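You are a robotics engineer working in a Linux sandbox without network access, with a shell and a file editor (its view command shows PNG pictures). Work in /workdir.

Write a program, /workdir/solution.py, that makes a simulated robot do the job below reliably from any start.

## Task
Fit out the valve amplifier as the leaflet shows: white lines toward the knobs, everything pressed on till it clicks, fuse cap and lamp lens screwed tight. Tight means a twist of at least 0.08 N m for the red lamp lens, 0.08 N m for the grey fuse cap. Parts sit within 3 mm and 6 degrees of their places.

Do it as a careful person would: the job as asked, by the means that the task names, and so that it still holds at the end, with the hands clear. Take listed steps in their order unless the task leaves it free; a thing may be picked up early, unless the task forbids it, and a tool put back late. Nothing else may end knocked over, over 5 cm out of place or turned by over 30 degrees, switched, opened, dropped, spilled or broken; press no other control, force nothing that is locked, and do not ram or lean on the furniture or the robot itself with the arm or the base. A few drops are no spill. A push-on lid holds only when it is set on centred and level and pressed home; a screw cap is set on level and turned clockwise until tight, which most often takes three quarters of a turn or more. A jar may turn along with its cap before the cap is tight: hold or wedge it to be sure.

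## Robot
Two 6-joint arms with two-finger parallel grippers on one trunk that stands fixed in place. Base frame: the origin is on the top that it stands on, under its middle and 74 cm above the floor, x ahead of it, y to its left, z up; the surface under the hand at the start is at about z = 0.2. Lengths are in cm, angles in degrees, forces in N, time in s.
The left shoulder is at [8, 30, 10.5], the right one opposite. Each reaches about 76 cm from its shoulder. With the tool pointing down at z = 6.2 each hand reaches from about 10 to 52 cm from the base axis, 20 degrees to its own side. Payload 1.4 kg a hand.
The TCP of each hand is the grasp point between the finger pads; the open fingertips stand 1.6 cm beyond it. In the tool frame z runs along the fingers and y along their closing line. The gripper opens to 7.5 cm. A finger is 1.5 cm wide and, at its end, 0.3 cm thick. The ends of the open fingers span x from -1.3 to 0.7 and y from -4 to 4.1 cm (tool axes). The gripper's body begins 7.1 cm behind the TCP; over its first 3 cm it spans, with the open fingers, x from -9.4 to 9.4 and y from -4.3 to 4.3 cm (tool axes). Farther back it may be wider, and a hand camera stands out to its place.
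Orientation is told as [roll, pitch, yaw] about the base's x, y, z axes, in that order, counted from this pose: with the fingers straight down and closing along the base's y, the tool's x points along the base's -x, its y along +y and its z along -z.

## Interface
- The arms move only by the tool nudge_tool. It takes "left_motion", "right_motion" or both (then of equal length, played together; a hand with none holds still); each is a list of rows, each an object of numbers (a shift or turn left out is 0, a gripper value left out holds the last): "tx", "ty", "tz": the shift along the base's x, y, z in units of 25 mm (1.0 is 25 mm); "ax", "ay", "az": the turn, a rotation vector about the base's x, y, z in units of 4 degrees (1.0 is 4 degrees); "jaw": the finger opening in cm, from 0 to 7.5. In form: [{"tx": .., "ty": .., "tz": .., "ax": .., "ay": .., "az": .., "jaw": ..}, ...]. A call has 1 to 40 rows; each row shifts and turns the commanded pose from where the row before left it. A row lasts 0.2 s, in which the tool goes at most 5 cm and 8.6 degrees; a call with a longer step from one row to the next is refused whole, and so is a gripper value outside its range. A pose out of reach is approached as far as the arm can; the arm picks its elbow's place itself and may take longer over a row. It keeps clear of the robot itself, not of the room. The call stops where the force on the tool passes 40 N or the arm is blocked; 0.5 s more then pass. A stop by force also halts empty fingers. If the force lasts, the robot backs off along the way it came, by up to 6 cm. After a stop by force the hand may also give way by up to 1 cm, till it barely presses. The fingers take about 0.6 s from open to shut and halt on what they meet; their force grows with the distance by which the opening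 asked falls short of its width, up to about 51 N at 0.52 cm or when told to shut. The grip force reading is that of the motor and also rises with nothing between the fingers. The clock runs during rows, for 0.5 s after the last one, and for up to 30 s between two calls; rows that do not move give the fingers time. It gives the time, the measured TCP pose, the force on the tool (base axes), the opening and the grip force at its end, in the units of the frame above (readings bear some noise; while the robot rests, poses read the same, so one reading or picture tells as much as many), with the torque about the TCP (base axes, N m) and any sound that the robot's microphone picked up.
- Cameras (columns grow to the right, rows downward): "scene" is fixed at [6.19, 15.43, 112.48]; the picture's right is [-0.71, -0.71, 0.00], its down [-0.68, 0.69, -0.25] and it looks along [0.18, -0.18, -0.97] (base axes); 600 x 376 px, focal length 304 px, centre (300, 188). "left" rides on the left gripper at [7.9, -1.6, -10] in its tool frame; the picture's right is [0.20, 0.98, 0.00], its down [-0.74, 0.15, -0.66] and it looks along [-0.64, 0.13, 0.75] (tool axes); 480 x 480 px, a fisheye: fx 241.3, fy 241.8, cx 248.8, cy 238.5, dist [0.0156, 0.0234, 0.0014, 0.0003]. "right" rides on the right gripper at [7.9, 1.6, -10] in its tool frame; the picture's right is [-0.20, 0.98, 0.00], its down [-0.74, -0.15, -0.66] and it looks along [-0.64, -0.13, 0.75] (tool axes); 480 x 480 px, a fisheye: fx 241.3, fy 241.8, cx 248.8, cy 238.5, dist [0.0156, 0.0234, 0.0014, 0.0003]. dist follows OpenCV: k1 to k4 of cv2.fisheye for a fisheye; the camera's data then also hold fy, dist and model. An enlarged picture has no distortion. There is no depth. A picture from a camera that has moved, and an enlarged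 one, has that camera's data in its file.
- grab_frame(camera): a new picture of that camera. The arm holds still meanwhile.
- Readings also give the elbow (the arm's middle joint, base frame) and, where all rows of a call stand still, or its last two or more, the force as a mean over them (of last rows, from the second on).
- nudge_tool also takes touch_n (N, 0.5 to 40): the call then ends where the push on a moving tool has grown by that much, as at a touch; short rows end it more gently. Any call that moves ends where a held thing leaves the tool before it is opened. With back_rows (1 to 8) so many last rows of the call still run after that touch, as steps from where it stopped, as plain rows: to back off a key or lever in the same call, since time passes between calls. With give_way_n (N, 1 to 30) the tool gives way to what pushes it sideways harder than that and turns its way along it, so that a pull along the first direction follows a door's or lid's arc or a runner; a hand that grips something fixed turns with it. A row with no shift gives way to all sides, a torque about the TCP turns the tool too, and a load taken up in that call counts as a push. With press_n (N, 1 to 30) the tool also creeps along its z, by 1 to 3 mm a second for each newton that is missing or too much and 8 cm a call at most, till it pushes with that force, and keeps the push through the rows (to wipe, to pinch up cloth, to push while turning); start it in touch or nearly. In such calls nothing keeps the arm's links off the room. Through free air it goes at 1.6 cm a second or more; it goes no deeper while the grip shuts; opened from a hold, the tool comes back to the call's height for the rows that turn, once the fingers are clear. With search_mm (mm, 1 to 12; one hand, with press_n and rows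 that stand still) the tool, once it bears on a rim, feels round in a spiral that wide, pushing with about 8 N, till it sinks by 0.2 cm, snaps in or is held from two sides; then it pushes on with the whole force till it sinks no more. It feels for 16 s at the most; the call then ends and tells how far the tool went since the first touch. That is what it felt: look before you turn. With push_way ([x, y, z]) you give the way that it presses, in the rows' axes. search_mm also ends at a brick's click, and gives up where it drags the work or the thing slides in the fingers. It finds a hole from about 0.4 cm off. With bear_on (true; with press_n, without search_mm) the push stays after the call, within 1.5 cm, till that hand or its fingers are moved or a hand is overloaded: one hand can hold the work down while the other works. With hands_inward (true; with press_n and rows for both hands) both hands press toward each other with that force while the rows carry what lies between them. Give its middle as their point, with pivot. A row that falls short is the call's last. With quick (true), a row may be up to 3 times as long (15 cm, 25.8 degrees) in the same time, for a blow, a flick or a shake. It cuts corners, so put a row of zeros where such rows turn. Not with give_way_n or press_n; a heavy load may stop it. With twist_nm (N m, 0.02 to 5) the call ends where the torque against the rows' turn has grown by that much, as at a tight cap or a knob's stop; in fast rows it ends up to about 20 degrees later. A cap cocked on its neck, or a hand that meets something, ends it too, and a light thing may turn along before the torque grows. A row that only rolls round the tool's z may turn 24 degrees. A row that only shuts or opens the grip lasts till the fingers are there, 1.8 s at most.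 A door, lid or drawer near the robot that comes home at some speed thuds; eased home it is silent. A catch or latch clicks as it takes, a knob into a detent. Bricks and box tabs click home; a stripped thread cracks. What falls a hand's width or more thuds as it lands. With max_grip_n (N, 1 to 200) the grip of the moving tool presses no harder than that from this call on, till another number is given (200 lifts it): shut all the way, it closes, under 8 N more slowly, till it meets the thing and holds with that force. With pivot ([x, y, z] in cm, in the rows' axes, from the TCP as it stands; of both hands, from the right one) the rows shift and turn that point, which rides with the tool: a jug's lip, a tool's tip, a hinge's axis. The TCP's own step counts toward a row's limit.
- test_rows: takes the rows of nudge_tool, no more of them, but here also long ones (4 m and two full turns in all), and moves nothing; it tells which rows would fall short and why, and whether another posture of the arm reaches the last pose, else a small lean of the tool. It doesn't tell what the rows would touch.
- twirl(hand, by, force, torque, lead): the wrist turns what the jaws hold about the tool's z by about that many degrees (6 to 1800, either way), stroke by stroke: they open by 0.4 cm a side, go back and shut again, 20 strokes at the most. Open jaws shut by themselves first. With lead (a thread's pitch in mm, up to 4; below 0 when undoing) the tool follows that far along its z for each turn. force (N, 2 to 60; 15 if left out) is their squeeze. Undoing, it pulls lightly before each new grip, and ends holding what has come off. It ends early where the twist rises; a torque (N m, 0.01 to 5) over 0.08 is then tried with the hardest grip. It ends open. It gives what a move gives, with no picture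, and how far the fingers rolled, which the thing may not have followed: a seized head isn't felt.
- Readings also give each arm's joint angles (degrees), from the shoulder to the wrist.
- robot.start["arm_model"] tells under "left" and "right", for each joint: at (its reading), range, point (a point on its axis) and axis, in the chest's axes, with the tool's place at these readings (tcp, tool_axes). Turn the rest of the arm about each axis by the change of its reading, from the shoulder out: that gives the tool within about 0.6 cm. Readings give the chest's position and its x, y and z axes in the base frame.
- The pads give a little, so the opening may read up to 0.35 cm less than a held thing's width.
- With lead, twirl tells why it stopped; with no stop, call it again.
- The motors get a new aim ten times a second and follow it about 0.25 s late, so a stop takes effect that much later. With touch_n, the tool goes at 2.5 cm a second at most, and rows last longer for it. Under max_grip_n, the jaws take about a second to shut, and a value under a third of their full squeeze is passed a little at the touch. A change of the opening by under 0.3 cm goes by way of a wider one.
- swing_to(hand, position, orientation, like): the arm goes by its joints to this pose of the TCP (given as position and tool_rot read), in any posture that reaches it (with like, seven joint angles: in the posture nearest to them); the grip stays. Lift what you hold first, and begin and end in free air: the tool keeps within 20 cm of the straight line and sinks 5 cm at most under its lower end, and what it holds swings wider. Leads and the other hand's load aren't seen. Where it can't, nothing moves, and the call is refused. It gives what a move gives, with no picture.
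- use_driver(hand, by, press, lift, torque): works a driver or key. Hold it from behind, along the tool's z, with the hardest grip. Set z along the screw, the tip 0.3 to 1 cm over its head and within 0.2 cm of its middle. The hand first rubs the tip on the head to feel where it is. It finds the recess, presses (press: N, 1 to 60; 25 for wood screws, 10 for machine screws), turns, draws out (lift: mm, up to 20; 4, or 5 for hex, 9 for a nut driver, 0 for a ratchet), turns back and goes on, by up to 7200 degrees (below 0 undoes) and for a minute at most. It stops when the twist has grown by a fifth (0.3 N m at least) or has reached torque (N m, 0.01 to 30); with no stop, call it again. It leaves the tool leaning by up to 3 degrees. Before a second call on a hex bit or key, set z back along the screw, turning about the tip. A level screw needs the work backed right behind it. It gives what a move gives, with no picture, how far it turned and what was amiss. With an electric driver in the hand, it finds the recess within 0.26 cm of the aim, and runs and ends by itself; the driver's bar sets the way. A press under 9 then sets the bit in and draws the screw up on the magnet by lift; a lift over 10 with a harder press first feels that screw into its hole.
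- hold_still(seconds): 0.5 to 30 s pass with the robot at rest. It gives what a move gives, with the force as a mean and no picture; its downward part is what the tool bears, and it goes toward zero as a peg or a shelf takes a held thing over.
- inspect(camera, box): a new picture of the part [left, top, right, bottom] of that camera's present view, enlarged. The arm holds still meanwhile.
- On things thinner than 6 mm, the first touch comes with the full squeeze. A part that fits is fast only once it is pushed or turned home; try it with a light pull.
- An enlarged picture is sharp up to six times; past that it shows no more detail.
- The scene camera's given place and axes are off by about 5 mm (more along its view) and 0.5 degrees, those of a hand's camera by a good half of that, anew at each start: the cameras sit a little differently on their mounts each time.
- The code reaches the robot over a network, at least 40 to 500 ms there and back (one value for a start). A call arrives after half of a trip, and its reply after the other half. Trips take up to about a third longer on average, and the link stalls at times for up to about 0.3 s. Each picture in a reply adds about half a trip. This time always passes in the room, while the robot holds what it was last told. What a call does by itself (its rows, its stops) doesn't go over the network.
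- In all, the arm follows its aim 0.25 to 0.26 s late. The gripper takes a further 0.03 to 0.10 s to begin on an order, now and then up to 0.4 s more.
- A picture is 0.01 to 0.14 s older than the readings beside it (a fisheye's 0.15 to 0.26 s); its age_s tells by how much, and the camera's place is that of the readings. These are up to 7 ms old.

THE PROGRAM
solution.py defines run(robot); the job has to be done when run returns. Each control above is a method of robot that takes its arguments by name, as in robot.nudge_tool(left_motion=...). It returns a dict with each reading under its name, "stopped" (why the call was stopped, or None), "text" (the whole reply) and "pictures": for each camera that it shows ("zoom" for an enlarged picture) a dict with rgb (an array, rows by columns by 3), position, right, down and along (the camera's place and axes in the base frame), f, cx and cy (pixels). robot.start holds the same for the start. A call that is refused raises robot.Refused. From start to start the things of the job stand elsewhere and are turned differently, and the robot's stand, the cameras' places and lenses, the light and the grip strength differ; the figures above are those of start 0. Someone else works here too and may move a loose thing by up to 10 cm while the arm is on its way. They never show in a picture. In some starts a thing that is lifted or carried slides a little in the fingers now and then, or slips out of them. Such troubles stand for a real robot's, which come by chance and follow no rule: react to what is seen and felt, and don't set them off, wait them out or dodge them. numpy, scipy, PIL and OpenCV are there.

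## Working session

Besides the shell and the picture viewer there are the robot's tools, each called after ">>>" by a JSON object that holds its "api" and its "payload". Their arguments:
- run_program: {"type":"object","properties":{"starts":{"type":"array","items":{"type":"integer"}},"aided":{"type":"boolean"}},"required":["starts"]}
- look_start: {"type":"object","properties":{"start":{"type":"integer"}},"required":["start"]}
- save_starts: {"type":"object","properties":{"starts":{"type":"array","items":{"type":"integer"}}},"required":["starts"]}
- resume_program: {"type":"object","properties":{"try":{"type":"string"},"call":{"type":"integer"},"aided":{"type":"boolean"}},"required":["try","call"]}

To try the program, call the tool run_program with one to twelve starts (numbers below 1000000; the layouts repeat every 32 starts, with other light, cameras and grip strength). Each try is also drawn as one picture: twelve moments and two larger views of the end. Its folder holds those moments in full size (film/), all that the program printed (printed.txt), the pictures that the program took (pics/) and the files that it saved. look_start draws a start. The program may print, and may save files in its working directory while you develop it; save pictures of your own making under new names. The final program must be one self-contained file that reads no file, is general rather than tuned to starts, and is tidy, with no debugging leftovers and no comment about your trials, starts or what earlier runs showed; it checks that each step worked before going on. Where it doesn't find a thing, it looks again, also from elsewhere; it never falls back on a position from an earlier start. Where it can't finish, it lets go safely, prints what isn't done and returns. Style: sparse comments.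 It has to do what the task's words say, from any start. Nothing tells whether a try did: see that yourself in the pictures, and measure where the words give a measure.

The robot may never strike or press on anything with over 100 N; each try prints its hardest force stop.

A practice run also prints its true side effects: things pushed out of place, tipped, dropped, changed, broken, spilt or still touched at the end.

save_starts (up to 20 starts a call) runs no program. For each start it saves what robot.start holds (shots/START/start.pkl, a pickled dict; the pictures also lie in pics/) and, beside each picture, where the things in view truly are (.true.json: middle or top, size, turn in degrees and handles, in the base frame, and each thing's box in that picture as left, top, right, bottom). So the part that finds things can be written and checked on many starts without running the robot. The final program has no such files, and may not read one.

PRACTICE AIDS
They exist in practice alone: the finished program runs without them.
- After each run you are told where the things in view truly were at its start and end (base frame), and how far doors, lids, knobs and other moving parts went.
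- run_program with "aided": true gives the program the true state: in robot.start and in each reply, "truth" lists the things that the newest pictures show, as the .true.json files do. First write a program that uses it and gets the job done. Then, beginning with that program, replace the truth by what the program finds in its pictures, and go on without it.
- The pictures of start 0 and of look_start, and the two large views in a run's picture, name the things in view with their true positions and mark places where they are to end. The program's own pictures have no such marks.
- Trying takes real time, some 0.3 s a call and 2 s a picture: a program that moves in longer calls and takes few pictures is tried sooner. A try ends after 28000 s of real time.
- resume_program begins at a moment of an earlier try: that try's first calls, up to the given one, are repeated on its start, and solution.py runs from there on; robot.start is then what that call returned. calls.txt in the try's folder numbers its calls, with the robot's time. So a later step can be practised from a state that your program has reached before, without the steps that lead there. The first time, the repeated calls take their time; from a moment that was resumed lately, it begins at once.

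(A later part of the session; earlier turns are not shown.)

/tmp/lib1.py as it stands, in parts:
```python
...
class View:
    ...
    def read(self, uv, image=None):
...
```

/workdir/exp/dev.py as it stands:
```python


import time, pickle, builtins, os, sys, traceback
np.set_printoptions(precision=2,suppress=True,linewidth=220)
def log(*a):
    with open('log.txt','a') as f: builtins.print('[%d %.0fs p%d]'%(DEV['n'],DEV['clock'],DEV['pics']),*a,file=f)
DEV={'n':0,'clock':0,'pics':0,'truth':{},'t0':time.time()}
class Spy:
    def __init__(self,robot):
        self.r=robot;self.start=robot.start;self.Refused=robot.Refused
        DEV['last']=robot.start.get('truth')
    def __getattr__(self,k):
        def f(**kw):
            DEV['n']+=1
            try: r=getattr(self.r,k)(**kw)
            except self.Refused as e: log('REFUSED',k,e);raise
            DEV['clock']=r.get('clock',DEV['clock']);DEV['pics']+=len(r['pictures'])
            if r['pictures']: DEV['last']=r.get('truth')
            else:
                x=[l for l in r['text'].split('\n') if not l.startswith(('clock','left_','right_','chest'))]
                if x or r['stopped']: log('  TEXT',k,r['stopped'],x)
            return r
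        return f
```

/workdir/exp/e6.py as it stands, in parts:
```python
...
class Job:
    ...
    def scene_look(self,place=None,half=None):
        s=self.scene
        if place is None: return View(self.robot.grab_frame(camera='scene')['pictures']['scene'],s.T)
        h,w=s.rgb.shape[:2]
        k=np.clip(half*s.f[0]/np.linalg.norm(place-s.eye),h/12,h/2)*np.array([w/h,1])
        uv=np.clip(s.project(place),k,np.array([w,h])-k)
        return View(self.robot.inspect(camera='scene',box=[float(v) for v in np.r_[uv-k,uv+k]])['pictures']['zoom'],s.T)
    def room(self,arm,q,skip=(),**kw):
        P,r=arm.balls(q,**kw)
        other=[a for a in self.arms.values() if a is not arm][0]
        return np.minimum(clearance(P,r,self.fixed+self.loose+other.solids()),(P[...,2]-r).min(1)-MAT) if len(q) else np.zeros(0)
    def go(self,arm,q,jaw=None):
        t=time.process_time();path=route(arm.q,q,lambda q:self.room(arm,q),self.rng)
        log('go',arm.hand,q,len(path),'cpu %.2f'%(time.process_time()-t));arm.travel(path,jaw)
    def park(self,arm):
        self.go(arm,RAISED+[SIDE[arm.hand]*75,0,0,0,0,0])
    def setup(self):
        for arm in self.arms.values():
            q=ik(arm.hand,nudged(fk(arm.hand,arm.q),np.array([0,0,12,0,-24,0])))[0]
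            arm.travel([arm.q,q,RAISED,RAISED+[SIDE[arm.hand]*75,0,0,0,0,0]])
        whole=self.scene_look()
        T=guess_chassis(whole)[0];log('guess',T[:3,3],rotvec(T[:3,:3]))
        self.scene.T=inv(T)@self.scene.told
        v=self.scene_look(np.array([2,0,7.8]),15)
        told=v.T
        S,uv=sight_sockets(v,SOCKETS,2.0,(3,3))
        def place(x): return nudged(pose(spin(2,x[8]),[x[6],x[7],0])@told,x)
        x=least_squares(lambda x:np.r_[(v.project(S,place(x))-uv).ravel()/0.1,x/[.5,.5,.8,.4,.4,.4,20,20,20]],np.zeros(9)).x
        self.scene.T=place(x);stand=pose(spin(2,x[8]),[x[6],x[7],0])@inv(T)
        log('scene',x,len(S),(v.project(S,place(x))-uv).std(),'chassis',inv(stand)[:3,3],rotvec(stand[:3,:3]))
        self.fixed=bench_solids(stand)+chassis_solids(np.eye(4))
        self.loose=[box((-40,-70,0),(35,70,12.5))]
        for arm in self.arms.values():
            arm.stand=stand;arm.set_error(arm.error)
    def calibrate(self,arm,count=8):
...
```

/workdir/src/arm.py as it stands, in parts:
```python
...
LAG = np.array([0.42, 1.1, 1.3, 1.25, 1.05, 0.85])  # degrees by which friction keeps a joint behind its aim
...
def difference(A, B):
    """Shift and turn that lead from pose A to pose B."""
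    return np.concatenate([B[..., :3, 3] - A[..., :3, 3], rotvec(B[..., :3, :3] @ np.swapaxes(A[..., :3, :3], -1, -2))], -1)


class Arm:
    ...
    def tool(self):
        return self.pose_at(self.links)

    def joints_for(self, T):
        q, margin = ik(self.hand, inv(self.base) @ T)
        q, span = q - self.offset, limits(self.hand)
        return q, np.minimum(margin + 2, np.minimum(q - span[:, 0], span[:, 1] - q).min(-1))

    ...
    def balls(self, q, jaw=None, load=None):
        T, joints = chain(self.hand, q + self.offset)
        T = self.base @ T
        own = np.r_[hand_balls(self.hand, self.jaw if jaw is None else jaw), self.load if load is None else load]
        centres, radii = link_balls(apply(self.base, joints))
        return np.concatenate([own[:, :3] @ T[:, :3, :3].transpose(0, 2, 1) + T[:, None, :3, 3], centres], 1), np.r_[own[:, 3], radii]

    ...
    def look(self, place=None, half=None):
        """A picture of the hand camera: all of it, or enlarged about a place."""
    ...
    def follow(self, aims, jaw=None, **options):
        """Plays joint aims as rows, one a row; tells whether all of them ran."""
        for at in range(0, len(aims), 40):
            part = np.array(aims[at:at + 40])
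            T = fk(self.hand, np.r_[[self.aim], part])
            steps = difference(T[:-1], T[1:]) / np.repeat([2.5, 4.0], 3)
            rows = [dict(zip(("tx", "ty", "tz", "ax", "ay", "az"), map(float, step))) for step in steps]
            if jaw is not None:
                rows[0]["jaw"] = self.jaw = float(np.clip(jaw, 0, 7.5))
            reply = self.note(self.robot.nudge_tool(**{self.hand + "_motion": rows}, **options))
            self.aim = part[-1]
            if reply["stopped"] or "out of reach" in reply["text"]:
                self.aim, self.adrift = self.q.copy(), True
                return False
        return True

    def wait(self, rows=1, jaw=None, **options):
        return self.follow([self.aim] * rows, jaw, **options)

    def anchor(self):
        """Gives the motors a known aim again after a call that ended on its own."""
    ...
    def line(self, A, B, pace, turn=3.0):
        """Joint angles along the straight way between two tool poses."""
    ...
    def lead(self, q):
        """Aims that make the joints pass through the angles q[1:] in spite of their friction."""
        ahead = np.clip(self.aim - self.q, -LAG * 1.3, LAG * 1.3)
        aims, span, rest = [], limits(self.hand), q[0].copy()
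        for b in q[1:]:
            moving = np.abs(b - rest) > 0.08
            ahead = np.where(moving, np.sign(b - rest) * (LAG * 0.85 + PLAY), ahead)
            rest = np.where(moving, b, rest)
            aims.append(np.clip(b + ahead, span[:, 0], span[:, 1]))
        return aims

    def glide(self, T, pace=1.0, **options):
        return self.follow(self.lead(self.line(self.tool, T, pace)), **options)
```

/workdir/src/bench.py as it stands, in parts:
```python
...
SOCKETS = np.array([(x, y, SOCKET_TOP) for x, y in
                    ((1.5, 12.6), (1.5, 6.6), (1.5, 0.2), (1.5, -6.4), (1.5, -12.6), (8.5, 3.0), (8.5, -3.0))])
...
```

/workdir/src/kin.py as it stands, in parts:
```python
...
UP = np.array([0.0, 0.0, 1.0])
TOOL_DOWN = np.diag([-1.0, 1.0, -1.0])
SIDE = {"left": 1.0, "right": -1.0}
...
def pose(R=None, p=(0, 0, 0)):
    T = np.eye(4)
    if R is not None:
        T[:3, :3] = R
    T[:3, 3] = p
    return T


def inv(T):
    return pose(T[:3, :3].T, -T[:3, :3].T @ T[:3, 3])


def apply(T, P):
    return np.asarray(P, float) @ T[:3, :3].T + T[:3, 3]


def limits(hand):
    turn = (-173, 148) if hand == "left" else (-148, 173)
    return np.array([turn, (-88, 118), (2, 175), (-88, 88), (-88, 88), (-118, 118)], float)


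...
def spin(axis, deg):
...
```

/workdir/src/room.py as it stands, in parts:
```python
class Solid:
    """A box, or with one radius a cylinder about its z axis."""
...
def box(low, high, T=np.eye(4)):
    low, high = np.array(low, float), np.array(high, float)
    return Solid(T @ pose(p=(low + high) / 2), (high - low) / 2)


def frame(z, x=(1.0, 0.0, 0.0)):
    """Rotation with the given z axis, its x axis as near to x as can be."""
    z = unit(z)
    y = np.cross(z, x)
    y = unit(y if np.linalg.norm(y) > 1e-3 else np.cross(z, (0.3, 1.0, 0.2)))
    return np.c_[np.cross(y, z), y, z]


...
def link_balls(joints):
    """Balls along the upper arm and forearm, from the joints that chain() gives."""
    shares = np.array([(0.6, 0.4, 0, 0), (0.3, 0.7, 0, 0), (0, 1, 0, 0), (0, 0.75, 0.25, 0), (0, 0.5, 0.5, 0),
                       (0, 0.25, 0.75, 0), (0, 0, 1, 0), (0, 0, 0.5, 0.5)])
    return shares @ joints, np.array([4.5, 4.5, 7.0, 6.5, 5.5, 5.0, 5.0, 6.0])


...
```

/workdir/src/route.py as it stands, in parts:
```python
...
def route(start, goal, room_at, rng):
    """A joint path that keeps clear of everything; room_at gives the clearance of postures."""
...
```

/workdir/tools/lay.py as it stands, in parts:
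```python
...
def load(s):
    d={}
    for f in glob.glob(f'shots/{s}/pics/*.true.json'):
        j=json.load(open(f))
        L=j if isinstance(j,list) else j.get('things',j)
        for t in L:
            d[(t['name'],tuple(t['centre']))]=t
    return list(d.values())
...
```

View /tmp/m.png

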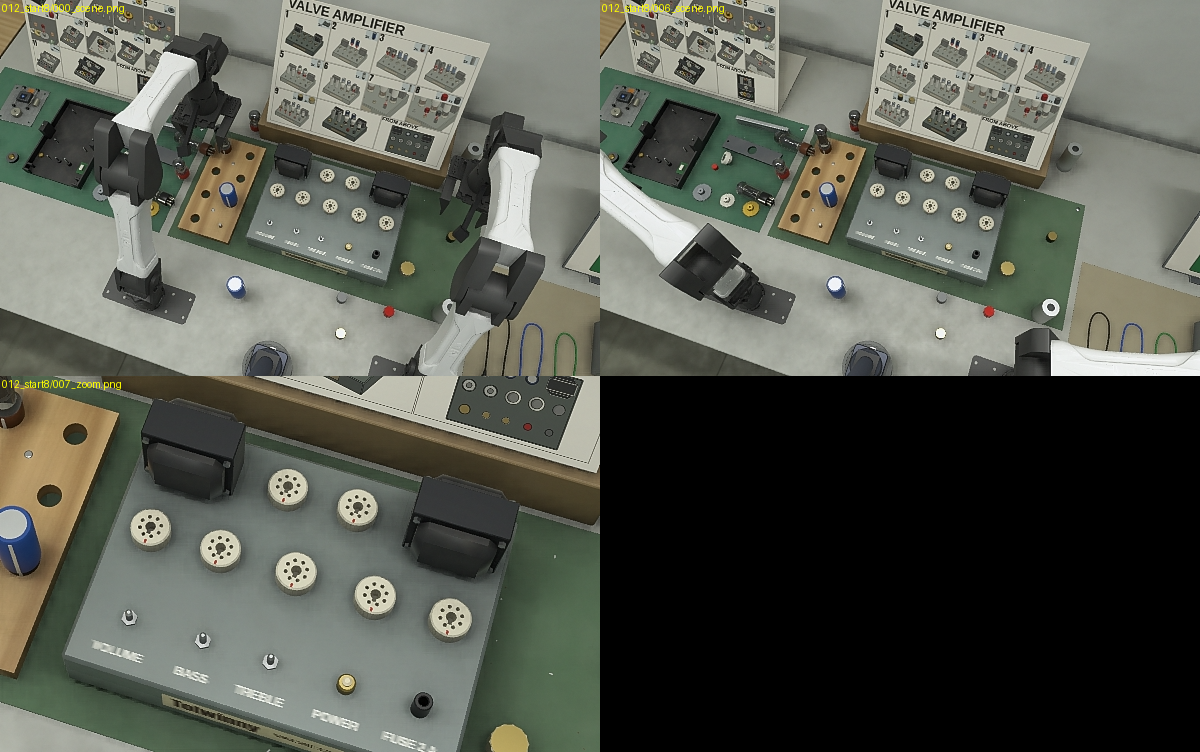

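```bash
cd /workdir && python3 - <<'EOF'
import re
s=open('src/room.py').read()
s=s.replace("""[(0.6, 0.4, 0, 0), (0.3, 0.7, 0, 0), (0, 1, 0, 0), (0, 0.75, 0.25, 0), (0, 0.5, 0.5, 0),
                       (0, 0.25, 0.75, 0),""","""[(0.35, 0.65, 0, 0), (0, 1, 0, 0), (0, 0.75, 0.25, 0), (0, 0.5, 0.5, 0), (0, 0.25, 0.75, 0),
                      """).replace("[4.5, 4.5, 7.0,","[4.5, 7.0,")
open('src/room.py','w').write(s)
s=open('src/arm.py').read()
s=s.replace("part = np.array(aims[at:at + 40])","part = np.clip(aims[at:at + 40], span[:, 0] + 0.2, span[:, 1] - 0.2)").replace('''all of them ran."""
''','''all of them ran."""
        span = limits(self.hand)
''').replace("aims, span, rest = [], limits(self.hand), q[0].copy()","aims, rest = [], q[0].copy()").replace("aims.append(np.clip(b + ahead, span[:, 0], span[:, 1]))","aims.append(b + ahead)")
open('src/arm.py','w').write(s)
s=open('exp/dev.py').read().replace("'chest'))]","'chest')) and 'joints allow' not in l]");open('exp/dev.py','w').write(s)
s=open('exp/e6.py').read().replace("[0,0,12,0,-24,0]","[0,0,12,0,-28,0]");open('exp/e6.py','w').write(s)
EOF
cat src/kin.py src/cam.py src/bench.py src/room.py src/arm.py src/route.py exp/dev.py exp/e6.py > /tmp/lib1.py; cat /tmp/lib1.py exp/r6.py > solution.py
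```

```text
(no output)
```

>>> {"api": "run_program", "payload": {"starts": [8], "aided": true}}

```text
start 8: the program ran to its end; ended at 170 s after 170 calls; force stops 0; side effects: none; picture: runs/013_start8/film.png
truly, at the start (base frame, cm): white cartridge fuse middle [25.4, 20.5, 1.8], turned 90.0 degrees; blue can capacitor middle [12.7, 11.2, 4.5], turned 15.0 degrees; blue can capacitor middle [31.8, 20.5, 5.0], turned -72.0 degrees; small red valve middle [53.2, 22.1, 3.9], turned 167.0 degrees; small red valve middle [35.2, 34.2, 4.1], turned -101.0 degrees; screening can middle [21.8, -31.7, 4.4], turned 157.0 degrees; screening can middle [59.6, -30.3, 4.3], turned -30.0 degrees; big brown valve middle [44.6, 26.9, 6.4], turned -78.0 degrees; big brown valve middle [43.2, 34.5, 2.5], turned 165.0 degrees; tall black valve middle [28.1, 38.1, 1.8], turned -7.0 degrees; grey fuse cap middle [18.5, -10.5, 1.2], turned 7.0 degrees; red lamp lens middle [18.8, -20.9, 1.0], turned -13.0 degrees; big cream knob middle [29.1, -22.5, 1.2], turned 124.0 degrees; small black knob middle [39.7, -30.6, 1.2], turned 111.0 degrees; small black knob middle [11.2, -12.3, 1.0], turned -180.0 degrees; clamp bridge middle [39.1, 44.5, 0.6], turned -94.0 degrees
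truly, at the end (base frame, cm): white cartridge fuse middle [25.4, 20.5, 1.8], turned 90.0 degrees; blue can capacitor middle [12.7, 11.2, 4.5], turned 15.0 degrees; blue can capacitor middle [31.8, 20.5, 5.0], turned -72.0 degrees; small red valve middle [53.2, 22.1, 3.9], turned 167.0 degrees; small red valve middle [35.2, 34.2, 4.1], turned -101.0 degrees; screening can middle [21.8, -31.7, 4.4], turned 157.0 degrees; screening can middle [59.6, -30.3, 4.3], turned -30.0 degrees; big brown valve middle [44.6, 26.9, 6.4], turned -78.0 degrees; big brown valve middle [43.2, 34.5, 2.5], turned 165.0 degrees; tall black valve middle [28.1, 38.1, 1.8], turned -7.0 degrees; grey fuse cap middle [18.5, -10.5, 1.2], turned 7.0 degrees; red lamp lens middle [18.8, -20.9, 1.0], turned -13.0 degrees; big cream knob middle [29.1, -22.5, 1.2], turned 124.0 degrees; small black knob middle [39.7, -30.6, 1.2], turned 111.0 degrees; small black knob middle [11.2, -12.3, 1.0], turned -180.0 degrees; test supply middle [25.0, -67.8, 3.0], turned -90.0 degrees
```

```bash
cd /workdir; cat runs/013_start8/log.txt; python3 - <<'EOF'
import pickle,numpy as np
np.set_printoptions(precision=2,suppress=True,linewidth=220)
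L=pickle.load(open('runs/013_start8/log.pkl','rb'))
for a,b in zip(L[:55],L[1:56]): print(b[1]-b[2],b[2]-a[2])
EOF
```

```text
[5 10s p1] guess [33.4  -2.27  0.  ] [0. 0. 0.]
[6 10s p2] scene [-0.    0.    0.86 -0.07 -0.42  0.   -1.16  0.01 -0.09] 7 0.00988686316402114 chassis [34.56 -2.28  0.  ] [ 0.    0.   -0.09]
[6 10s p2] cal cands 32
[6 10s p2] go left [-41.15  12.32  77.16  56.67   6.78  24.11] 2 cpu 0.00
[9 15s p3]  sight 7 miss [ 0.01  1.72 -1.17] [ 3.08  1.74 -0.67] lag [-0.16  1.61 -1.66 -0.42  1.11  0.87]
[9 15s p3] go left [-49.69  -3.01  95.98  37.98  19.32  62.74] 2 cpu 0.00
[12 18s p4]  sight 6 miss [-0.17 -0.06 -0.18] [-0.05  0.25 -0.36] lag [-0.79 -1.47  1.11 -1.44  1.47  1.02]
[12 18s p4] go left [-54.6   29.12  49.36  81.16  28.07  24.42] 2 cpu 0.00
[15 21s p5]  sight 7 miss [ 0.08 -0.01  0.05] [ 0.06 -0.3   0.16] lag [-0.42  1.5  -1.59  1.46  1.2  -0.68]
[15 21s p5] go left [-24.68  27.43  54.65  75.03 -23.4   39.85] 2 cpu 0.00
[18 24s p6]  sight 7 miss [-0.05  0.03 -0.24] [-0.05 -0.02 -0.28] lag [ 0.26 -1.06 -0.03 -0.88 -1.43  0.53]
[18 24s p6] go left [-61.15  17.36  71.83  80.17   6.57 -86.12] 3 cpu 0.01
[21 31s p7]  sight 7 miss [0.25 0.1  0.13] [-0.03 -0.1   0.18] lag [-0.39  0.68 -1.2   1.38  1.08 -0.54]
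[21 31s p7] go left [-68.08  -4.6   99.42  53.61  14.05 -79.12] 2 cpu 0.00
[24 33s p8]  sight 7 miss [-0.01  0.02  0.01] [0.01 0.   0.06] lag [-0.3  -1.21  1.23 -1.81  1.15  0.58]
[24 33s p8] go left [ -52.2   -21.1   102.75   77.28    0.35 -103.25] 2 cpu 0.00
[27 36s p9]  sight 6 miss [-0.16 -0.1   0.17] [-0.02 -0.11 -0.11] lag [-0.26 -0.98  1.38  1.07 -1.06 -0.03]
[27 36s p9] go left [-67.53 -40.32 124.41  48.64  11.78 -95.87] 2 cpu 0.00
[30 38s p10]  sight 7 miss [-0.05  0.03  0.03] [-0.07  0.03  0.03] lag [-0.67 -0.91  1.64 -1.87  1.22  0.89]
[30 38s p10] error [-0.    0.12  0.05  2.5   0.15 -1.   -0.06  0.13 -0.14 -0.31  0.43 -0.01  1.18  0.17 -0.39  0.45 -0.25 -0.  ]
[30 38s p10] go left [-50.84  -3.17  95.59  50.82   8.52  14.43] 2 cpu 0.00
[87 86s p10] go left [ 75. -15.  80.  65.   0.   0.] 2 cpu 0.00
[88 90s p10] cal cands 25
[88 90s p10] go right [ 31.57  13.06  71.15  70.1    0.75 -20.59] 2 cpu 0.00
[91 95s p11]  sight 7 miss [0.19 1.15 0.29] [ 2.68  1.55 -3.41] lag [ 0.12  0.91 -0.99  1.31 -1.07 -0.78]
[91 95s p11] go right [ 41.93  -3.64  95.68  43.29 -13.09 -49.06] 2 cpu 0.00
[94 97s p12]  sight 6 miss [ 0.03 -0.11  0.02] [-0.03 -0.19  0.43] lag [ 0.54 -1.32  1.62 -2.11 -1.36 -1.02]
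[94 97s p12] go right [ 55.49  27.75  48.93  76.13 -28.61 -85.96] 2 cpu 0.00
[97 100s p13]  sight 7 miss [0.23 0.05 0.09] [ 0.09 -0.36  0.07] lag [ 0.06  1.14 -1.08  1.47 -1.31 -0.92]
[97 100s p13] go right [ 75.18  14.4   74.08  74.2  -29.33  51.82] 2 cpu 0.00
[100 106s p14]  sight 6 miss [0.28 0.39 0.41] [-0.53 -0.34 -0.26] lag [ 0.59 -1.71  1.02 -1.49 -1.28  0.79]
[100 106s p14] go right [ 74.78 -20.04 108.55  74.43 -23.78  66.25] 2 cpu 0.00
[103 108s p15]  sight 7 miss [-0.07  0.03  0.15] [ 0.24 -0.08  0.11] lag [ 0.43 -0.23 -0.12  1.01  0.97  0.42]
[103 108s p15] go right [ 41.68 -15.96 110.31  55.92  13.73 111.82] 3 cpu 0.01
[106 111s p16]  sight 7 miss [ 0.01 -0.03  0.02] [-0.18 -0.08 -0.15] lag [-0.53  0.32  0.86 -1.29  1.35  1.01]
[106 111s p16] go right [ 38.35  -2.47  87.49  81.08  11.55 109.85] 2 cpu 0.00
[109 113s p17]  sight 7 miss [0.02 0.08 0.1 ] [ 0.08  0.02 -0.01] lag [-0.08  0.7  -0.75  0.88 -0.89 -0.94]
[109 113s p17] go right [ -8.82  20.93  68.32  79.7   49.94 -31.22] 2 cpu 0.00
[112 120s p18]  sight 6 miss [-0.01  0.21  0.11] [0.   0.3  0.13] lag [-0.14  1.1  -1.23 -1.22  1.27 -1.29]
[112 120s p18] error [-0.47  0.35 -0.06 -0.35  1.59 -4.22 -0.32  0.1   0.09 -0.3   0.49  0.    0.07 -0.24 -0.26 -0.29 -0.83 -0.  ]
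[112 120s p18] go right [ 43.11  -8.54 101.32  52.97  -5.28  -2.42] 2 cpu 0.00
[169 166s p18] go right [-75. -15.  80.  65.   0.   0.] 2 cpu 0.00
[ 0.66  0.52 -0.8   1.19 -1.2   0.64] [ 0.2  -0.    0.   -0.   -0.4   0.13]
[ 0.68  0.44 -0.71  1.28 -1.18  0.73] [ 0.02 -0.01 -0.01 -0.01 -0.1  -0.01]
[ 0.66  0.34 -0.57  1.33 -1.24  0.83] [ 0.06  0.02 -0.06  0.03 -0.02 -0.02]
[ 0.62  0.27 -0.48  1.13 -1.02  0.74] [ 0.08 -0.01 -0.    0.28 -0.3   0.17]
[ 0.56  0.17 -0.4   1.19 -1.09  0.82] [ 0.1   0.02  0.    0.03 -0.01  0.  ]
[ 0.59  0.1  -0.32  1.26 -1.17  0.9 ] [ 0.   -0.01 -0.    0.01  0.   -0.  ]
[ 0.59  0.05 -0.25  1.32 -1.27  0.95] [ 0.04 -0.03  0.01  0.02  0.02  0.02]
[ 0.55 -0.03 -0.14  1.23 -1.06  0.92] [ 0.08  0.   -0.03  0.17 -0.29  0.12]
[ 0.59 -0.11 -0.06  1.31 -1.14  1.  ] [0. 0. 0. 0. 0. 0.]
[ 0.65 -0.17  0.01  1.38 -1.18  1.03] [-0.01 -0.02  0.    0.01 -0.03  0.05]
[ 0.49 -0.25  0.1   1.29 -1.06  1.04] [ 0.2   0.   -0.01  0.18 -0.21  0.06]
[ 0.5  -0.32  0.18  1.37 -1.04  1.14] [ 0.04 -0.01  0.   -0.   -0.1  -0.02]
[ 0.46 -0.39  0.19  1.45 -1.15  0.67] [ 0.08 -0.01  0.07  0.    0.03  0.56]
[ 0.38 -0.45  0.26  1.52 -1.21  0.71] [ 0.11 -0.02  0.01  0.01 -0.02  0.03]
[ 0.42 -0.53  0.34  1.6  -1.29  0.79] [-0.    0.    0.01 -0.   -0.    0.  ]
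[ 0.46 -0.56  0.39  1.67 -1.39  0.78] [ 0.   -0.06  0.03  0.02  0.03  0.09]
[ 0.47 -0.65  0.26  1.74 -1.28  0.72] [ 0.03  0.02  0.22  0.01 -0.19  0.15]
[ 0.49 -0.7   0.21  1.78 -1.34  0.74] [ 0.02 -0.03  0.13  0.03 -0.03  0.06]
[ 0.38 -0.8   0.23  1.51 -1.14  0.8 ] [ 0.16  0.02  0.06  0.36 -0.28  0.02]
[ 0.43 -0.87  0.32  1.5  -1.18  0.69] [-0.02 -0.01 -0.01  0.09 -0.04  0.19]
[ 0.47 -0.95  0.4   1.58 -1.26  0.77] [0. 0. 0. 0. 0. 0.]
[ 0.51 -1.02  0.47  1.65 -1.34  0.84] [-0.   -0.    0.01  0.   -0.    0.  ]
[ 0.52 -1.11  0.57  1.31 -1.25  0.71] [ 0.04  0.01 -0.02  0.42 -0.17  0.21]
[ 0.58 -1.19  0.64  1.4  -1.29  0.74] [-0.02 -0.    0.01 -0.   -0.03  0.05]
[ 0.58 -1.2   0.71  1.41 -1.35  0.83] [ 0.04 -0.06  0.01  0.07 -0.02 -0.01]
[ 0.44 -1.25  0.73  1.51 -1.01  0.86] [ 0.18 -0.03  0.06 -0.03 -0.42  0.06]
[ 0.49 -1.34  0.81  1.57 -1.04  0.87] [-0.02  0.01  0.    0.02 -0.05  0.06]
[ 0.51 -1.11  0.47  1.64 -1.09  0.95] [ 0.03 -0.31  0.41  0.01 -0.04  0.  ]
[ 0.54 -1.01  0.45  1.73 -1.2   1.  ] [ 0.01 -0.18  0.1  -0.01  0.03  0.03]
[ 0.45 -0.84  0.28  1.57 -1.02  0.75] [ 0.   -0.01  0.01  0.   -0.01  0.09]
[ 0.37 -0.69  0.11  1.42 -0.86  0.6 ] [ 0.01  0.01  0.01 -0.01  0.   -0.  ]
[ 0.29 -0.53 -0.05  1.25 -0.74  0.43] [0.   0.01 0.   0.01 0.04 0.  ]
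[ 0.16 -0.34 -0.27  1.11 -0.58  0.34] [ 0.04 -0.03  0.07 -0.02 -0.01 -0.07]
[ 0.1  -0.19 -0.43  0.95 -0.44  0.22] [-0.01  0.01  0.    0.01  0.02 -0.03]
[ 0.01 -0.03 -0.6   0.79 -0.28  0.06] [ 0.01  0.01  0.   -0.01  0.   -0.  ]
[ 0.08  0.1  -0.7   0.59 -0.24 -0.12] [-0.15  0.03 -0.06  0.04  0.12  0.02]
[-0.07  0.25 -0.86  0.44 -0.06 -0.25] [ 0.07  0.01  0.   -0.01 -0.02 -0.03]
[ 0.09  0.37 -0.98  0.28  0.04 -0.43] [-0.24  0.04 -0.03  0.01  0.05  0.02]
[ 0.    0.53 -1.14  0.12  0.2  -0.58] [ 0.01  0.   -0.   -0.    0.   -0.  ]
[-0.22  0.71 -1.32  0.05  0.41 -0.67] [ 0.14 -0.02  0.01 -0.09 -0.05 -0.08]
[-0.16  0.86 -1.47 -0.12  0.47 -0.89] [-0.13  0.01 -0.01  0.01  0.1   0.07]
[-0.23  1.   -1.61 -0.27  0.65 -1.02] [-0.01  0.01 -0.02 -0.01 -0.02 -0.04]
[-0.26  1.14 -1.71 -0.43  0.71 -0.65] [-0.05  0.03 -0.06  0.01  0.1  -0.53]
[-0.31  1.1  -1.87 -0.6   0.87 -0.8 ] [-0.03  0.2  -0.    0.01 -0.01 -0.01]
[-0.38  1.28 -2.02 -0.73  1.02 -0.96] [-0.01 -0.02 -0.01 -0.03  0.01 -0.  ]
[-0.46  1.43 -2.16 -0.79  1.19 -1.02] [-0.    0.01 -0.01 -0.11 -0.01 -0.1 ]
[-0.47  1.28 -1.93 -0.89  1.25 -1.1 ] [-0.06  0.31 -0.39 -0.05  0.1  -0.08]
[-0.33  1.36 -2.01 -0.74  1.24 -0.83] [-0.22  0.09 -0.09 -0.31  0.17 -0.43]
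[-0.39  1.52 -2.16 -0.8   1.42 -0.9 ] [-0.01 -0.   -0.01 -0.1  -0.01 -0.09]
[-0.46  1.47 -2.22 -0.86  1.55 -1.02] [-0.01  0.21 -0.1  -0.1   0.02 -0.04]
[-0.44  1.53 -2.27 -0.8   1.19 -0.93] [-0.11  0.1  -0.1  -0.22  0.52 -0.25]
[-0.46  1.29 -2.13 -0.86  1.31 -1.07] [-0.05  0.4  -0.3  -0.09  0.05 -0.02]
[-0.54  1.21 -1.83 -1.04  1.4  -1.03] [ 0.    0.24 -0.46  0.02  0.07 -0.2 ]
[-0.63  1.19 -1.65 -1.18  1.49 -0.99] [ 0.    0.18 -0.34 -0.03  0.07 -0.2 ]
[-0.67  1.28 -1.8  -0.93  1.56 -0.95] [-0.04  0.07 -0.   -0.41  0.09 -0.19]
```

```bash
cd /workdir && cat > src/parts.py <<'EOF'


class Kind:
    """A sort of part. Its frame has z along its axis, from its foot, and x toward its white line."""

    def __init__(self, name, body, grips, keyed=False):
        self.name, self.body, self.grips, self.keyed = name, body, grips, keyed
        self.length, self.radius = body[-1][1], max(r for _, _, r in body)
        self.balls = np.array([(0, 0, s, r) for a, b, r in body for s in
                               np.linspace(min(a + 0.8 * r, (a + b) / 2), max(b - 0.8 * r, (a + b) / 2), math.ceil((b - a) / r))])

    def solids(self, T):
        return [Solid(T @ pose(p=(0, 0, (a + b) / 2)), (r, (b - a) / 2)) for a, b, r in self.body]

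    def width(self, s):
        return 2 * max(r for a, b, r in self.body if b > s - 0.5 and a < s + 2)


PLUG = [(0, 1.4, 1.0), (1.4, 3.4, 1.5)]
CAPACITOR = Kind("blue capacitor", [(0, 1.4, 1.0), (1.4, 2.6, 1.5), (2.6, 8.9, 1.75)], (6.4, 5.0, 7.8), True)
SMALL = Kind("small red valve", PLUG + [(3.4, 7.8, 1.4)], (5.0, 5.9), True)
TALL = Kind("tall black valve", PLUG + [(3.4, 10.0, 1.65)], (6.8, 5.4, 8.1), True)
BIG = Kind("big brown valve", PLUG + [(3.4, 5.5, 1.8), (5.5, 8.9, 2.2), (8.9, 11.6, 1.6)], (7.7,), True)
CAN = Kind("screening can", [(0, 8.5, 1.9)], (6.4, 7.4))
FUSE = Kind("fuse", [(0, 3.2, 0.3)], (2.9,))
CAP = Kind("grey fuse cap", [(0, 2.3, 1.1)], (1.4,))
LENS = Kind("red lamp lens", [(0, 1.9, 1.15)], (1.2,))
BIG_KNOB = Kind("big cream knob", [(0, 2.0, 1.6)], (1.2,))
KNOB = Kind("small black knob", [(0, 2.0, 1.1)], (1.2,))
PAD = np.array([-0.2, 0.0, 1.0])  # the point of the tool that is laid on a part's axis


def grasp_poses(turn, tilt, height):
    """Tool poses in a part's frame. At turn 0 the camera is on the white line's side; tilt lowers the camera."""
    turn, tilt, height = np.broadcast_arrays(turn, tilt, height)
    G = np.zeros(turn.shape + (4, 4))
    G[..., :3, :3] = spin(2, turn + 180) @ spin(1, -tilt) @ TOOL_DOWN
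    G[..., :3, 3] = height[..., None] * UP - G[..., :3, :3] @ PAD
    G[..., 3, 3] = 1
    return G
EOF
cat > exp/e7.py <<'EOF'

NAMES={'blue can capacitor':CAPACITOR,'small red valve':SMALL,'big brown valve':BIG,'tall black valve':TALL,'screening can':CAN,'big cream knob':BIG_KNOB,'small black knob':KNOB,'red lamp lens':LENS,'grey fuse cap':CAP,'white cartridge fuse':FUSE}
def truth_parts(truth,yc):
    out=[]
    for t in truth or []:
        k=NAMES.get(t['name'])
        if not k: continue
        R=spin(2,t['yaw']-90) if t.get('tilt',0)<30 else spin(2,t['yaw'])@spin(1,90)
        out.append([k,pose(R,np.array(t['centre'])-[35,yc,0]-R[:,2]*k.length/2),t])
    return out
def seat(p): return pose(spin(2,180),p)
RACK=[box((-12.7,20,0),(12.7,32.4,2.0))]
def save(job,name):
    r=job.robot;job.robot=None
    for a in job.arms.values(): a.robot=None
    pickle.dump(({k:v for k,v in job.__dict__.items() if k in('yc','G')},job.scene.T,{h:{k:v for k,v in a.__dict__.items() if k not in('lens','reply')} for h,a in job.arms.items()},[(k.name,T) for k,T,*_ in job.parts],DEV['n']),open(name+'.pkl','wb'));job.robot=r
    for a in job.arms.values(): a.robot=r
    log('saved',name)
def set_loose(job,skip=None):
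    job.loose=RACK+[s for p in job.parts if p is not skip for s in p[0].solids(p[1])]
def plan(job,part,goal,lift,hands=('left','right'),tilts=np.arange(0,61,5)):
    k,P=part[:2];set_loose(job,part);best=None
    tu,ti,he=[a.ravel() for a in np.meshgrid(np.arange(-180,180,10.),tilts,k.grips[:1])];G=grasp_poses(tu,ti,he)
    for h in hands:
        arm=job.arms[h];jaw=min(7.5,2*k.radius+2.4)
        def ev(T,up,**kw):
            q,m=arm.joints_for(T);m=np.minimum(m,arm.joints_for(pose(p=(0,0,up))@T)[1]);c=np.full(len(q),1e3);ok=m>3
            r=job.room(arm,q[ok],jaw=jaw,load=np.zeros((0,4)));c[ok]=np.where(r>0.05,ti[ok]/20+np.maximum(0,15-m[ok])/10+np.abs(q[ok,4])/40+np.abs(q[ok,5])/200+np.maximum(0,1-r),1e3);return c
        a=ev(P@G,3);b=ev(goal@G,lift)
        if k.keyed: c=a+b;i=j=c.argmin();c=c[i]
        else: c=a[:,None]+b[None]+1e3*(ti[:,None]!=ti[None]);i,j=np.unravel_index(c.argmin(),c.shape);c=c[i,j]
        if best is None or c<best[0]: best=(c,arm,G[i],goal@G[j]@inv(G[i]),jaw,tu[i],ti[i])
    log('plan',k.name,best[0],best[1].hand,best[5:]);return best[1:5]
def settle(arm,T,point=(0,0,0),tol=0.12,n=6):
    qt=arm.joints_for(T)[0]
    for i in range(n):
        e=apply(T,point)-apply(arm.tool,point)
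        if np.linalg.norm(e*[1,1,.5])<tol: break
        d=qt-arm.links;lag=arm.aim-arm.q
        same=(d*lag>0)&(abs(lag)>.5*LAG)
        arm.follow([np.where(abs(d)<0.07,arm.aim,np.where(same,arm.aim+d,np.where(d*lag>0,np.sign(d)*np.maximum(abs(lag),LAG*.7),np.sign(d)*LAG*.7)+arm.q+d))])
    log(' settle',i,apply(T,point)-apply(arm.tool,point),difference(arm.tool,T)[3:])
def show(job,arm,tag,goal):
    P=arm.tool@inv(job.G);r=arm.reply;h=arm.hand
    log(' ',tag,'off',difference(goal,P),'F',r[h+'_ft_force'],'M',r[h+'_moment'],'gap',arm.gap,r[h+'_grip_force'],'lag',arm.aim-arm.q)
def tr(job,k,near):
    L=[p for p in truth_parts(DEV['last'],job.yc) if p[0] is k]
    if L:
        p=min(L,key=lambda p:np.linalg.norm(p[1][:3,3]-near[:3,3]));log('   truth',p[1][:3,3],'off',p[1][:3,3]-near[:3,3],p[2]['yaw'],p[2].get('tilt'),p[2]['foot_top_z']);return p[1]
def up(T,z): return pose(p=(0,0,z))@T
def pick(job,part,goal,lift,**kw):
    k,P=part[:2]
    arm,G,goal,jaw=plan(job,part,goal,lift,**kw)
    for a in job.arms.values():
        if a is not arm and abs(a.q[0]-SIDE[a.hand]*75)>5: job.park(a)
    set_loose(job);T=P@G
    pre=T@pose(p=(0,0,-(k.length-k.grips[0]+2.5)))
    if arm.joints_for(pre)[1]<1: pre=up(T,3)
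    job.go(arm,arm.joints_for(pre)[0],jaw);settle(arm,pre,tol=.25,n=3);arm.glide(T);settle(arm,T)
    arm.wait(4,0,max_grip_n=200);T2=arm.tool
    c=apply(inv(T2)@P,(0,0,k.grips[0]));job.G=inv(P)@T2@pose(p=(0,c[1],0));show(job,arm,'grip',P)
    arm.glide(up(T2,3),.7);set_loose(job,part)
    arm.load=np.c_[apply(inv(job.G),k.balls[:,:3]),k.balls[:,3]]
    H=up(goal,lift)@job.G
    job.go(arm,arm.joints_for(H)[0]);settle(arm,H,inv(job.G)[:3,3])
    arm.wait();P=arm.tool@inv(job.G);v=arm.look(apply(P,(0,0,k.length*.4)),k.length*.3+2);show(job,arm,'hover',goal);tr(job,k,goal)
    job.data.append((k.name,'hover',v.__dict__,P,arm.tool,arm.gap,arm.hand))
    return arm,goal
def release(job,arm,part,goal):
    k=part[0]
    arm.wait(3,arm.gap+1.5);arm.load=np.zeros((0,4));arm.anchor()
    T=arm.tool@pose(p=(0,0,-(k.length-k.grips[0]+2)))
    arm.glide(T if arm.joints_for(T)[1]>0 else up(arm.tool,2));arm.wait()
    v=arm.look(apply(goal,(0,0,k.length*.4)),k.length*.3+2);T=tr(job,k,goal);part[1]=goal if T is None else T;set_loose(job)
    job.data.append((k.name,'done',v.__dict__,goal,arm.tool,arm.gap,arm.hand));pickle.dump(job.data,open('data.pkl','wb'))
def begin(robot):
    robot=Spy(robot);job=Job(robot);job.setup();job.data=[]
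    job.yc=round((inv(job.arms['left'].stand)[1,3]-2.5)/5)*5+2.5
    job.scene_look();job.parts=truth_parts(DEV['last'],job.yc)
    for arm in list(job.arms.values())[::-1]:
        job.calibrate(arm)
        if arm.hand=='right': job.park(arm)
    save(job,'cal');return job
def find(job,k,n=0): return [p for p in job.parts if p[0] is k and p[1][2,2]>.9][n]
EOF
cat > exp/r7.py <<'EOF'

def run(robot):
    job=begin(robot)
    for k,n,si in ((CAPACITOR,1,6),(SMALL,1,0),(BIG,0,2),(CAPACITOR,0,5)):
        try:
            part=find(job,k,n);goal=seat(SOCKETS[si]-[0,0,1.4])
            arm,goal=pick(job,part,goal,2.4);save(job,'hover%d'%si)
            H=up(goal,1.6)@job.G;arm.glide(H,.3);settle(arm,H,inv(job.G)[:3,3]);show(job,arm,'low',goal)
            arm.wait(10,press_n=12,search_mm=4,push_way=[0,0,-1]);show(job,arm,'search',goal)
            arm.look(goal[:3,3]+[0,0,3],4);tr(job,k,goal)
            arm.wait(10,press_n=25,push_way=[0,0,-1]);show(job,arm,'press',goal)
            arm.look(goal[:3,3]+[0,0,3],4);tr(job,k,goal)
            release(job,arm,part,goal)
        except Snag: log(traceback.format_exc());break
EOF
cat > mk.sh <<'EOF'
cat src/kin.py src/cam.py src/bench.py src/room.py src/arm.py src/route.py src/parts.py exp/dev.py exp/e6.py exp/e7.py > /tmp/lib1.py; cat /tmp/lib1.py $1 > solution.py; python3 -c "import ast;ast.parse(open('solution.py').read())"
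EOF
sed -i 's/N=6000/N=30000/' exp/e6.py; sh mk.sh exp/r7.py
```

```text
(no output)
```

>>> {"api": "run_program", "payload": {"starts": [8], "aided": true}}

```text
start 8: the program ran to its end; ended at 275 s after 180 calls; force stops 0; side effects: none; picture: runs/014_start8/film.png
truly, at the start (base frame, cm): white cartridge fuse middle [25.4, 20.5, 1.8], turned 90.0 degrees; blue can capacitor middle [12.7, 11.2, 4.5], turned 15.0 degrees; blue can capacitor middle [31.8, 20.5, 5.0], turned -72.0 degrees; small red valve middle [53.2, 22.1, 3.9], turned 167.0 degrees; small red valve middle [35.2, 34.2, 4.1], turned -101.0 degrees; screening can middle [21.8, -31.7, 4.4], turned 157.0 degrees; screening can middle [59.6, -30.3, 4.3], turned -30.0 degrees; big brown valve middle [44.6, 26.9, 6.4], turned -78.0 degrees; big brown valve middle [43.2, 34.5, 2.5], turned 165.0 degrees; tall black valve middle [28.1, 38.1, 1.8], turned -7.0 degrees; grey fuse cap middle [18.5, -10.5, 1.2], turned 7.0 degrees; red lamp lens middle [18.8, -20.9, 1.0], turned -13.0 degrees; big cream knob middle [29.1, -22.5, 1.2], turned 124.0 degrees; small black knob middle [39.7, -30.6, 1.2], turned 111.0 degrees; small black knob middle [11.2, -12.3, 1.0], turned -180.0 degrees; clamp bridge middle [39.1, 44.5, 0.6], turned -94.0 degrees
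truly, at the end (base frame, cm): blue can capacitor middle [42.6, 1.8, 11.6], turned -83.0 degrees; blue can capacitor middle [48.5, -3.9, 1.9], turned -175.0 degrees; small red valve middle [30.8, 12.0, 7.9], turned -110.0 degrees; screening can middle [21.8, -31.7, 4.4], turned 157.0 degrees; screening can middle [59.6, -30.3, 4.3], turned -30.0 degrees; big brown valve middle [41.0, -5.8, 9.6], turned -74.0 degrees; big brown valve middle [43.2, 34.5, 2.5], turned 165.0 degrees; tall black valve middle [28.1, 38.1, 1.8], turned -7.0 degrees; grey fuse cap middle [18.5, -10.5, 1.2], turned 7.0 degrees; red lamp lens middle [18.8, -20.9, 1.0], turned -13.0 degrees; big cream knob middle [29.1, -22.5, 1.2], turned 124.0 degrees; small black knob middle [39.7, -30.6, 1.2], turned 111.0 degrees; small black knob middle [11.2, -12.3, 1.0], turned -180.0 degrees; amplifier chassis middle [35.0, -2.5, 6.6], turned -90.0 degrees; leaflet middle [61.6, -2.5, 20.4], turned -90.0 degrees; green plug middle [10.7, -60.3, 0.8], turned 90.0 degrees
```

```bash
cd /workdir; sed -n '/saved cal/,$p' runs/014_start8/log.txt
```

```text
[56 73s p19] saved cal
[56 73s p19] plan blue capacitor 3.447562742828367 left (np.float64(-50.0), np.int64(30))
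[56 73s p19] go left [-16.63 -27.87 128.17  48.01  -8.13 -12.14] 3 cpu 0.02
[59 79s p19]  settle 2 [-0.08  0.01  0.19] [ 0.25 -0.28 -0.07]
[63 83s p19]  settle 3 [ 0.04 -0.04  0.08] [-0.21 -0.25 -0.17]
[64 84s p19]   grip off [0.07 0.12 0.   0.   0.   0.  ] F [-2.6, -0.2, 0.3] M [-0.01, -0.08, 0.06] gap 3.41 49.7 lag [ 0.24  0.42 -0.91  1.08 -1.05 -0.37]
[65 86s p19] go left [-43.99  36.08  50.21  61.49  -3.11  -4.02] 4 cpu 0.02
[72 94s p19]  settle 5 [ 0.05  0.25 -0.05] [0.19 0.24 0.32]
[74 94s p20]   hover off [-0.06 -0.24  2.56 -0.27 -0.33 -0.37] F [0.3, -1.7, -3.3] M [-0.04, -0.06, 0.03] gap 3.41 49.7 lag [ 0.53 -2.44 -1.18  1.13 -0.53 -0.59]
[74 94s p20]    truth [ 8.1  -3.7   8.85] off [-0.4  -0.7   2.45] -89.0 2 [8.8, 17.8]
[74 94s p20] saved hover6
[81 101s p20]  settle 5 [ 0.08 -0.14 -0.09] [-0.09 -0.14 -0.18]
[81 101s p20]   low off [-0.08  0.14  1.69  0.09  0.14  0.18] F [-3.8, 3.8, -3.4] M [0.04, 0.02, -0.06] gap 3.41 49.6 lag [ 0.16  0.8  -0.79 -1.58  0.58  0.54]
[82 118s p20]   TEXT nudge_tool None ['the left tool went since the first touch: [0.05, -0.07, -0.26]']
[82 118s p20]   search off [ 0.78 -1.3   1.15 -6.82 -6.93  0.92] F [2.6, -1.0, 10.8] M [0.02, 0.06, 0.02] gap 3.41 49.7 lag [  0.78  11.5  -22.87  19.65  -0.21  -0.59]
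[83 118s p21]    truth [ 8.7  -3.9   7.75] off [ 0.2  -0.9   1.35] -88.0 6 [7.5, 16.9]
[84 121s p21]   press off [  1.9   -2.59   0.92 -10.84 -10.92   0.84] F [-2.8, 3.2, 15.7] M [0.19, 0.16, -0.03] gap 3.4 49.8 lag [  0.96  14.03 -30.38  30.3   -0.31  -0.69]
[85 121s p22]    truth [ 9.1  -4.4   7.75] off [ 0.6  -1.4   1.35] -88.0 3 [7.6, 16.7]
[90 126s p23]    truth [14.92 -3.4   8.2 ] off [ 6.42 -0.4   1.8 ] -126.0 83 [5.2, 11.2]
[90 126s p23] plan small red valve 1.6495614512185783 left (np.float64(-10.0), np.int64(10))
[90 126s p23] go left [  8.76  -0.58 106.43  63.09  -5.38 -28.34] 4 cpu 0.02
[93 131s p23]  settle 2 [0.13 0.08 0.21] [ 0.25 -0.59  0.41]
[95 134s p23]  settle 1 [ 0.04 -0.03  0.07] [ 0.14 -0.21 -0.27]
[96 135s p23]   grip off [ 0.02  0.05 -0.    0.    0.    0.  ] F [-0.2, 1.6, 0.0] M [-0.12, 0.06, 0.03] gap 2.76 49.4 lag [-0.58 -0.86 -0.76 -1.62  0.95 -0.58]
[97 138s p23] go left [-33.49  17.37  77.71  73.08   3.31  24.46] 3 cpu 0.06
[104 144s p23]  settle 5 [ 0.08 -0.02  0.26] [-0.36 -0.25  0.07]
[106 145s p24]   hover off [-0.1   0.03  2.16  0.37  0.27 -0.07] F [1.2, -0.8, -1.7] M [0.03, -0.09, -0.03] gap 2.71 49.9 lag [ 0.31 -1.68 -1.11  1.12 -1.3   0.6 ]
[106 145s p24]    truth [ 1.5 12.5  8.4] off [ 0.  -0.1  2. ] -91.0 1 [8.3, 16.2]
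[106 145s p24] saved hover0
[109 148s p24]  settle 2 [ 0.01 -0.    0.09] [-0.02  0.13 -0.07]
[109 148s p24]   low off [-0.01  0.    1.51  0.02 -0.13  0.07] F [-3.4, 2.3, -2.2] M [-0.01, -0.08, 0.05] gap 2.71 50.3 lag [-0.07  0.84 -1.28  1.15 -1.38 -0.58]
[110 166s p24]   TEXT nudge_tool None ['the left tool went since the first touch: [0.06, 0.02, -0.06]']
[110 166s p24]   search off [ 0.15 -0.14  1.33 -1.72 -1.11 -0.51] F [0.0, 2.2, 11.4] M [0.07, -0.03, 0.02] gap 2.71 49.4 lag [-0.46  2.59 -4.03  3.97 -0.37  0.23]
[111 166s p25]    truth [ 1.6 12.5  7.7] off [ 0.1 -0.1  1.3] -91.0 2 [7.6, 15.6]
[112 168s p25]   press off [ 0.14 -0.19  1.11 -2.72 -2.84 -0.66] F [-1.6, 2.5, 23.7] M [0.14, -0.01, 0.05] gap 2.71 49.7 lag [-0.33  5.01 -7.71  7.22 -0.46  0.22]
[113 168s p26]    truth [ 1.5 12.5  7.7] off [ 0.  -0.1  1.3] -91.0 4 [7.6, 15.6]
[118 173s p27]    truth [-2.87 18.16  7.9 ] off [-4.37  5.56  1.5 ] -110.0 94 [5.9, 9.9]
[118 173s p27] plan big brown valve 2.4854814988923986 left (np.float64(-40.0), np.int64(20))
[118 173s p27] go left [ -1.58   8.49  88.63  62.38  -9.24 -23.9 ] 4 cpu 0.02
[120 176s p27]  settle 1 [-0.05  0.17  0.35] [ 0.24 -0.54  0.43]
[122 179s p27]  settle 1 [-0.09  0.03  0.11] [ 0.05  0.03 -0.3 ]
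[123 180s p27]   grip off [ 0.03  0.05  0.   -0.    0.    0.  ] F [3.2, 1.1, 3.4] M [-0.03, 0.07, -0.05] gap 4.25 50.2 lag [-0.36 -0.81  1.15 -1.57  0.81  0.38]
[124 182s p27] go left [-48.38  29.17  55.47  72.64   2.58   9.32] 4 cpu 0.02
[131 190s p27]  settle 5 [-0.02  0.09 -0.46] [0.48 0.43 0.09]
[133 191s p28]   hover off [ 0.02 -0.1   2.86 -0.48 -0.42 -0.1 ] F [-2.7, 5.1, -4.3] M [-0.03, -0.06, 0.06] gap 4.25 50.3 lag [ 0.26  2.   -2.72  1.96 -0.63 -0.69]
[133 191s p28]    truth [ 1.4 -0.3  9.3] off [-0.1 -0.5  2.9] -90.0 2 [9.1, 21.0]
[133 191s p28] saved hover2
[140 198s p28]  settle 5 [ 0.1  -0.16  0.17] [-0.3  -0.23  0.07]
[140 198s p28]   low off [-0.1   0.16  1.43  0.3   0.23 -0.07] F [4.7, -5.3, 3.1] M [0.06, 0.02, -0.02] gap 4.25 49.9 lag [ 0.16 -1.53  0.47 -1.24 -0.7   0.74]
[141 216s p28]   TEXT nudge_tool None ['the left tool went since the first touch: [0.17, -0.58, -0.47]']
[141 216s p28]   search off [ 0.71 -1.77  0.95 -7.78 -6.6   0.32] F [1.6, -2.3, 11.2] M [0.06, -0.06, -0.01] gap 4.25 50.1 lag [  0.97   9.5  -19.46  18.02  -1.11  -0.46]
[142 216s p29]    truth [ 1.6 -0.9  7.5] off [ 0.1 -1.1  1.1] -89.0 8 [7.1, 19.5]
[143 218s p29]   press off [  2.85  -3.77  -0.39 -12.36 -11.45   0.71] F [-0.1, -0.6, 15.5] M [0.16, 0.02, 0.01] gap 4.23 49.9 lag [  1.04  11.39 -28.14  31.44  -2.    -0.57]
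[144 218s p30]    truth [ 2.9 -2.   6.2] off [ 1.4 -2.2 -0.2] -88.0 6 [6.0, 18.1]
[149 223s p31]    truth [4.4  2.28 9.6 ] off [2.9  2.08 3.2 ] -74.0 79 [5.6, 13.5]
[149 223s p31] plan blue capacitor 5.586940293211107 left (np.float64(-90.0), np.int64(25))
[149 223s p31] go left [-91.09 -13.74 116.5   81.35  23.46 108.59] 3 cpu 0.07
[153 229s p31]  settle 2 [ 0.03  0.01 -0.04] [0.03 0.14 0.14]
[155 232s p31]  settle 1 [ 0.05 -0.08  0.12] [-0.2  -0.05  0.18]
[156 233s p31]   grip off [ 0.01 -0.03  0.    0.   -0.   -0.  ] F [-1.6, 0.7, -0.6] M [0.03, 0.07, 0.07] gap 3.37 49.5 lag [ 0.6  -0.87 -1.04 -1.17  1.11 -0.78]
[157 235s p31] go left [-35.47  40.01  41.12  81.1  -20.81 -50.8 ] 4 cpu 0.04
[162 243s p31]  settle 4 [-0.01  0.03  0.12] [-0.14 -0.11 -0.16]
[164 244s p32]   hover off [ 0.02 -0.02  2.29  0.14  0.1   0.17] F [0.5, -0.7, -1.5] M [-0.1, 0.01, 0.0] gap 3.42 49.6 lag [-0.06 -1.19 -0.77  0.76  1.02 -0.64]
[164 244s p32]    truth [7.9  2.3  8.65] off [-0.6  -0.7   2.25] -89.0 1 [8.6, 17.6]
[164 244s p32] saved hover5
[171 250s p32]  settle 5 [ 0.18 -0.22  0.23] [-0.49 -0.67 -0.15]
[171 250s p32]   low off [-0.18  0.22  1.37  0.49  0.67  0.15] F [4.1, -3.0, 3.6] M [0.1, 0.05, 0.03] gap 3.42 49.0 lag [ 0.19 -1.48  1.89 -2.5  -1.13  0.4 ]
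[172 267s p32]   TEXT nudge_tool None ['the left tool went since the first touch: [0.01, -0.07, -0.16]']
[172 267s p32]   search off [ 0.01 -0.5   1.08 -4.16 -1.5   0.78] F [2.0, 1.8, 11.5] M [0.07, 0.2, -0.04] gap 3.42 48.2 lag [ -0.3    5.74 -11.99   8.78   1.1   -0.28]
[173 267s p33]    truth [7.7  2.2  7.75] off [-0.8  -0.8   1.35] -88.0 2 [7.6, 16.7]
[174 270s p33]   press off [ 0.01 -0.6   0.83 -5.68 -3.55  0.91] F [-2.9, 4.5, 21.7] M [0.22, 0.34, -0.07] gap 3.42 48.9 lag [ -0.24   9.81 -19.51  14.9    1.06  -0.57]
[175 270s p34]    truth [7.6  2.3  7.65] off [-0.9  -0.7   1.25] -88.0 5 [7.5, 16.8]
[180 274s p35]    truth [ 7.06  8.72 11.6 ] off [-1.44  5.72  5.2 ] -83.0 33 [6.9, 16.2]
```

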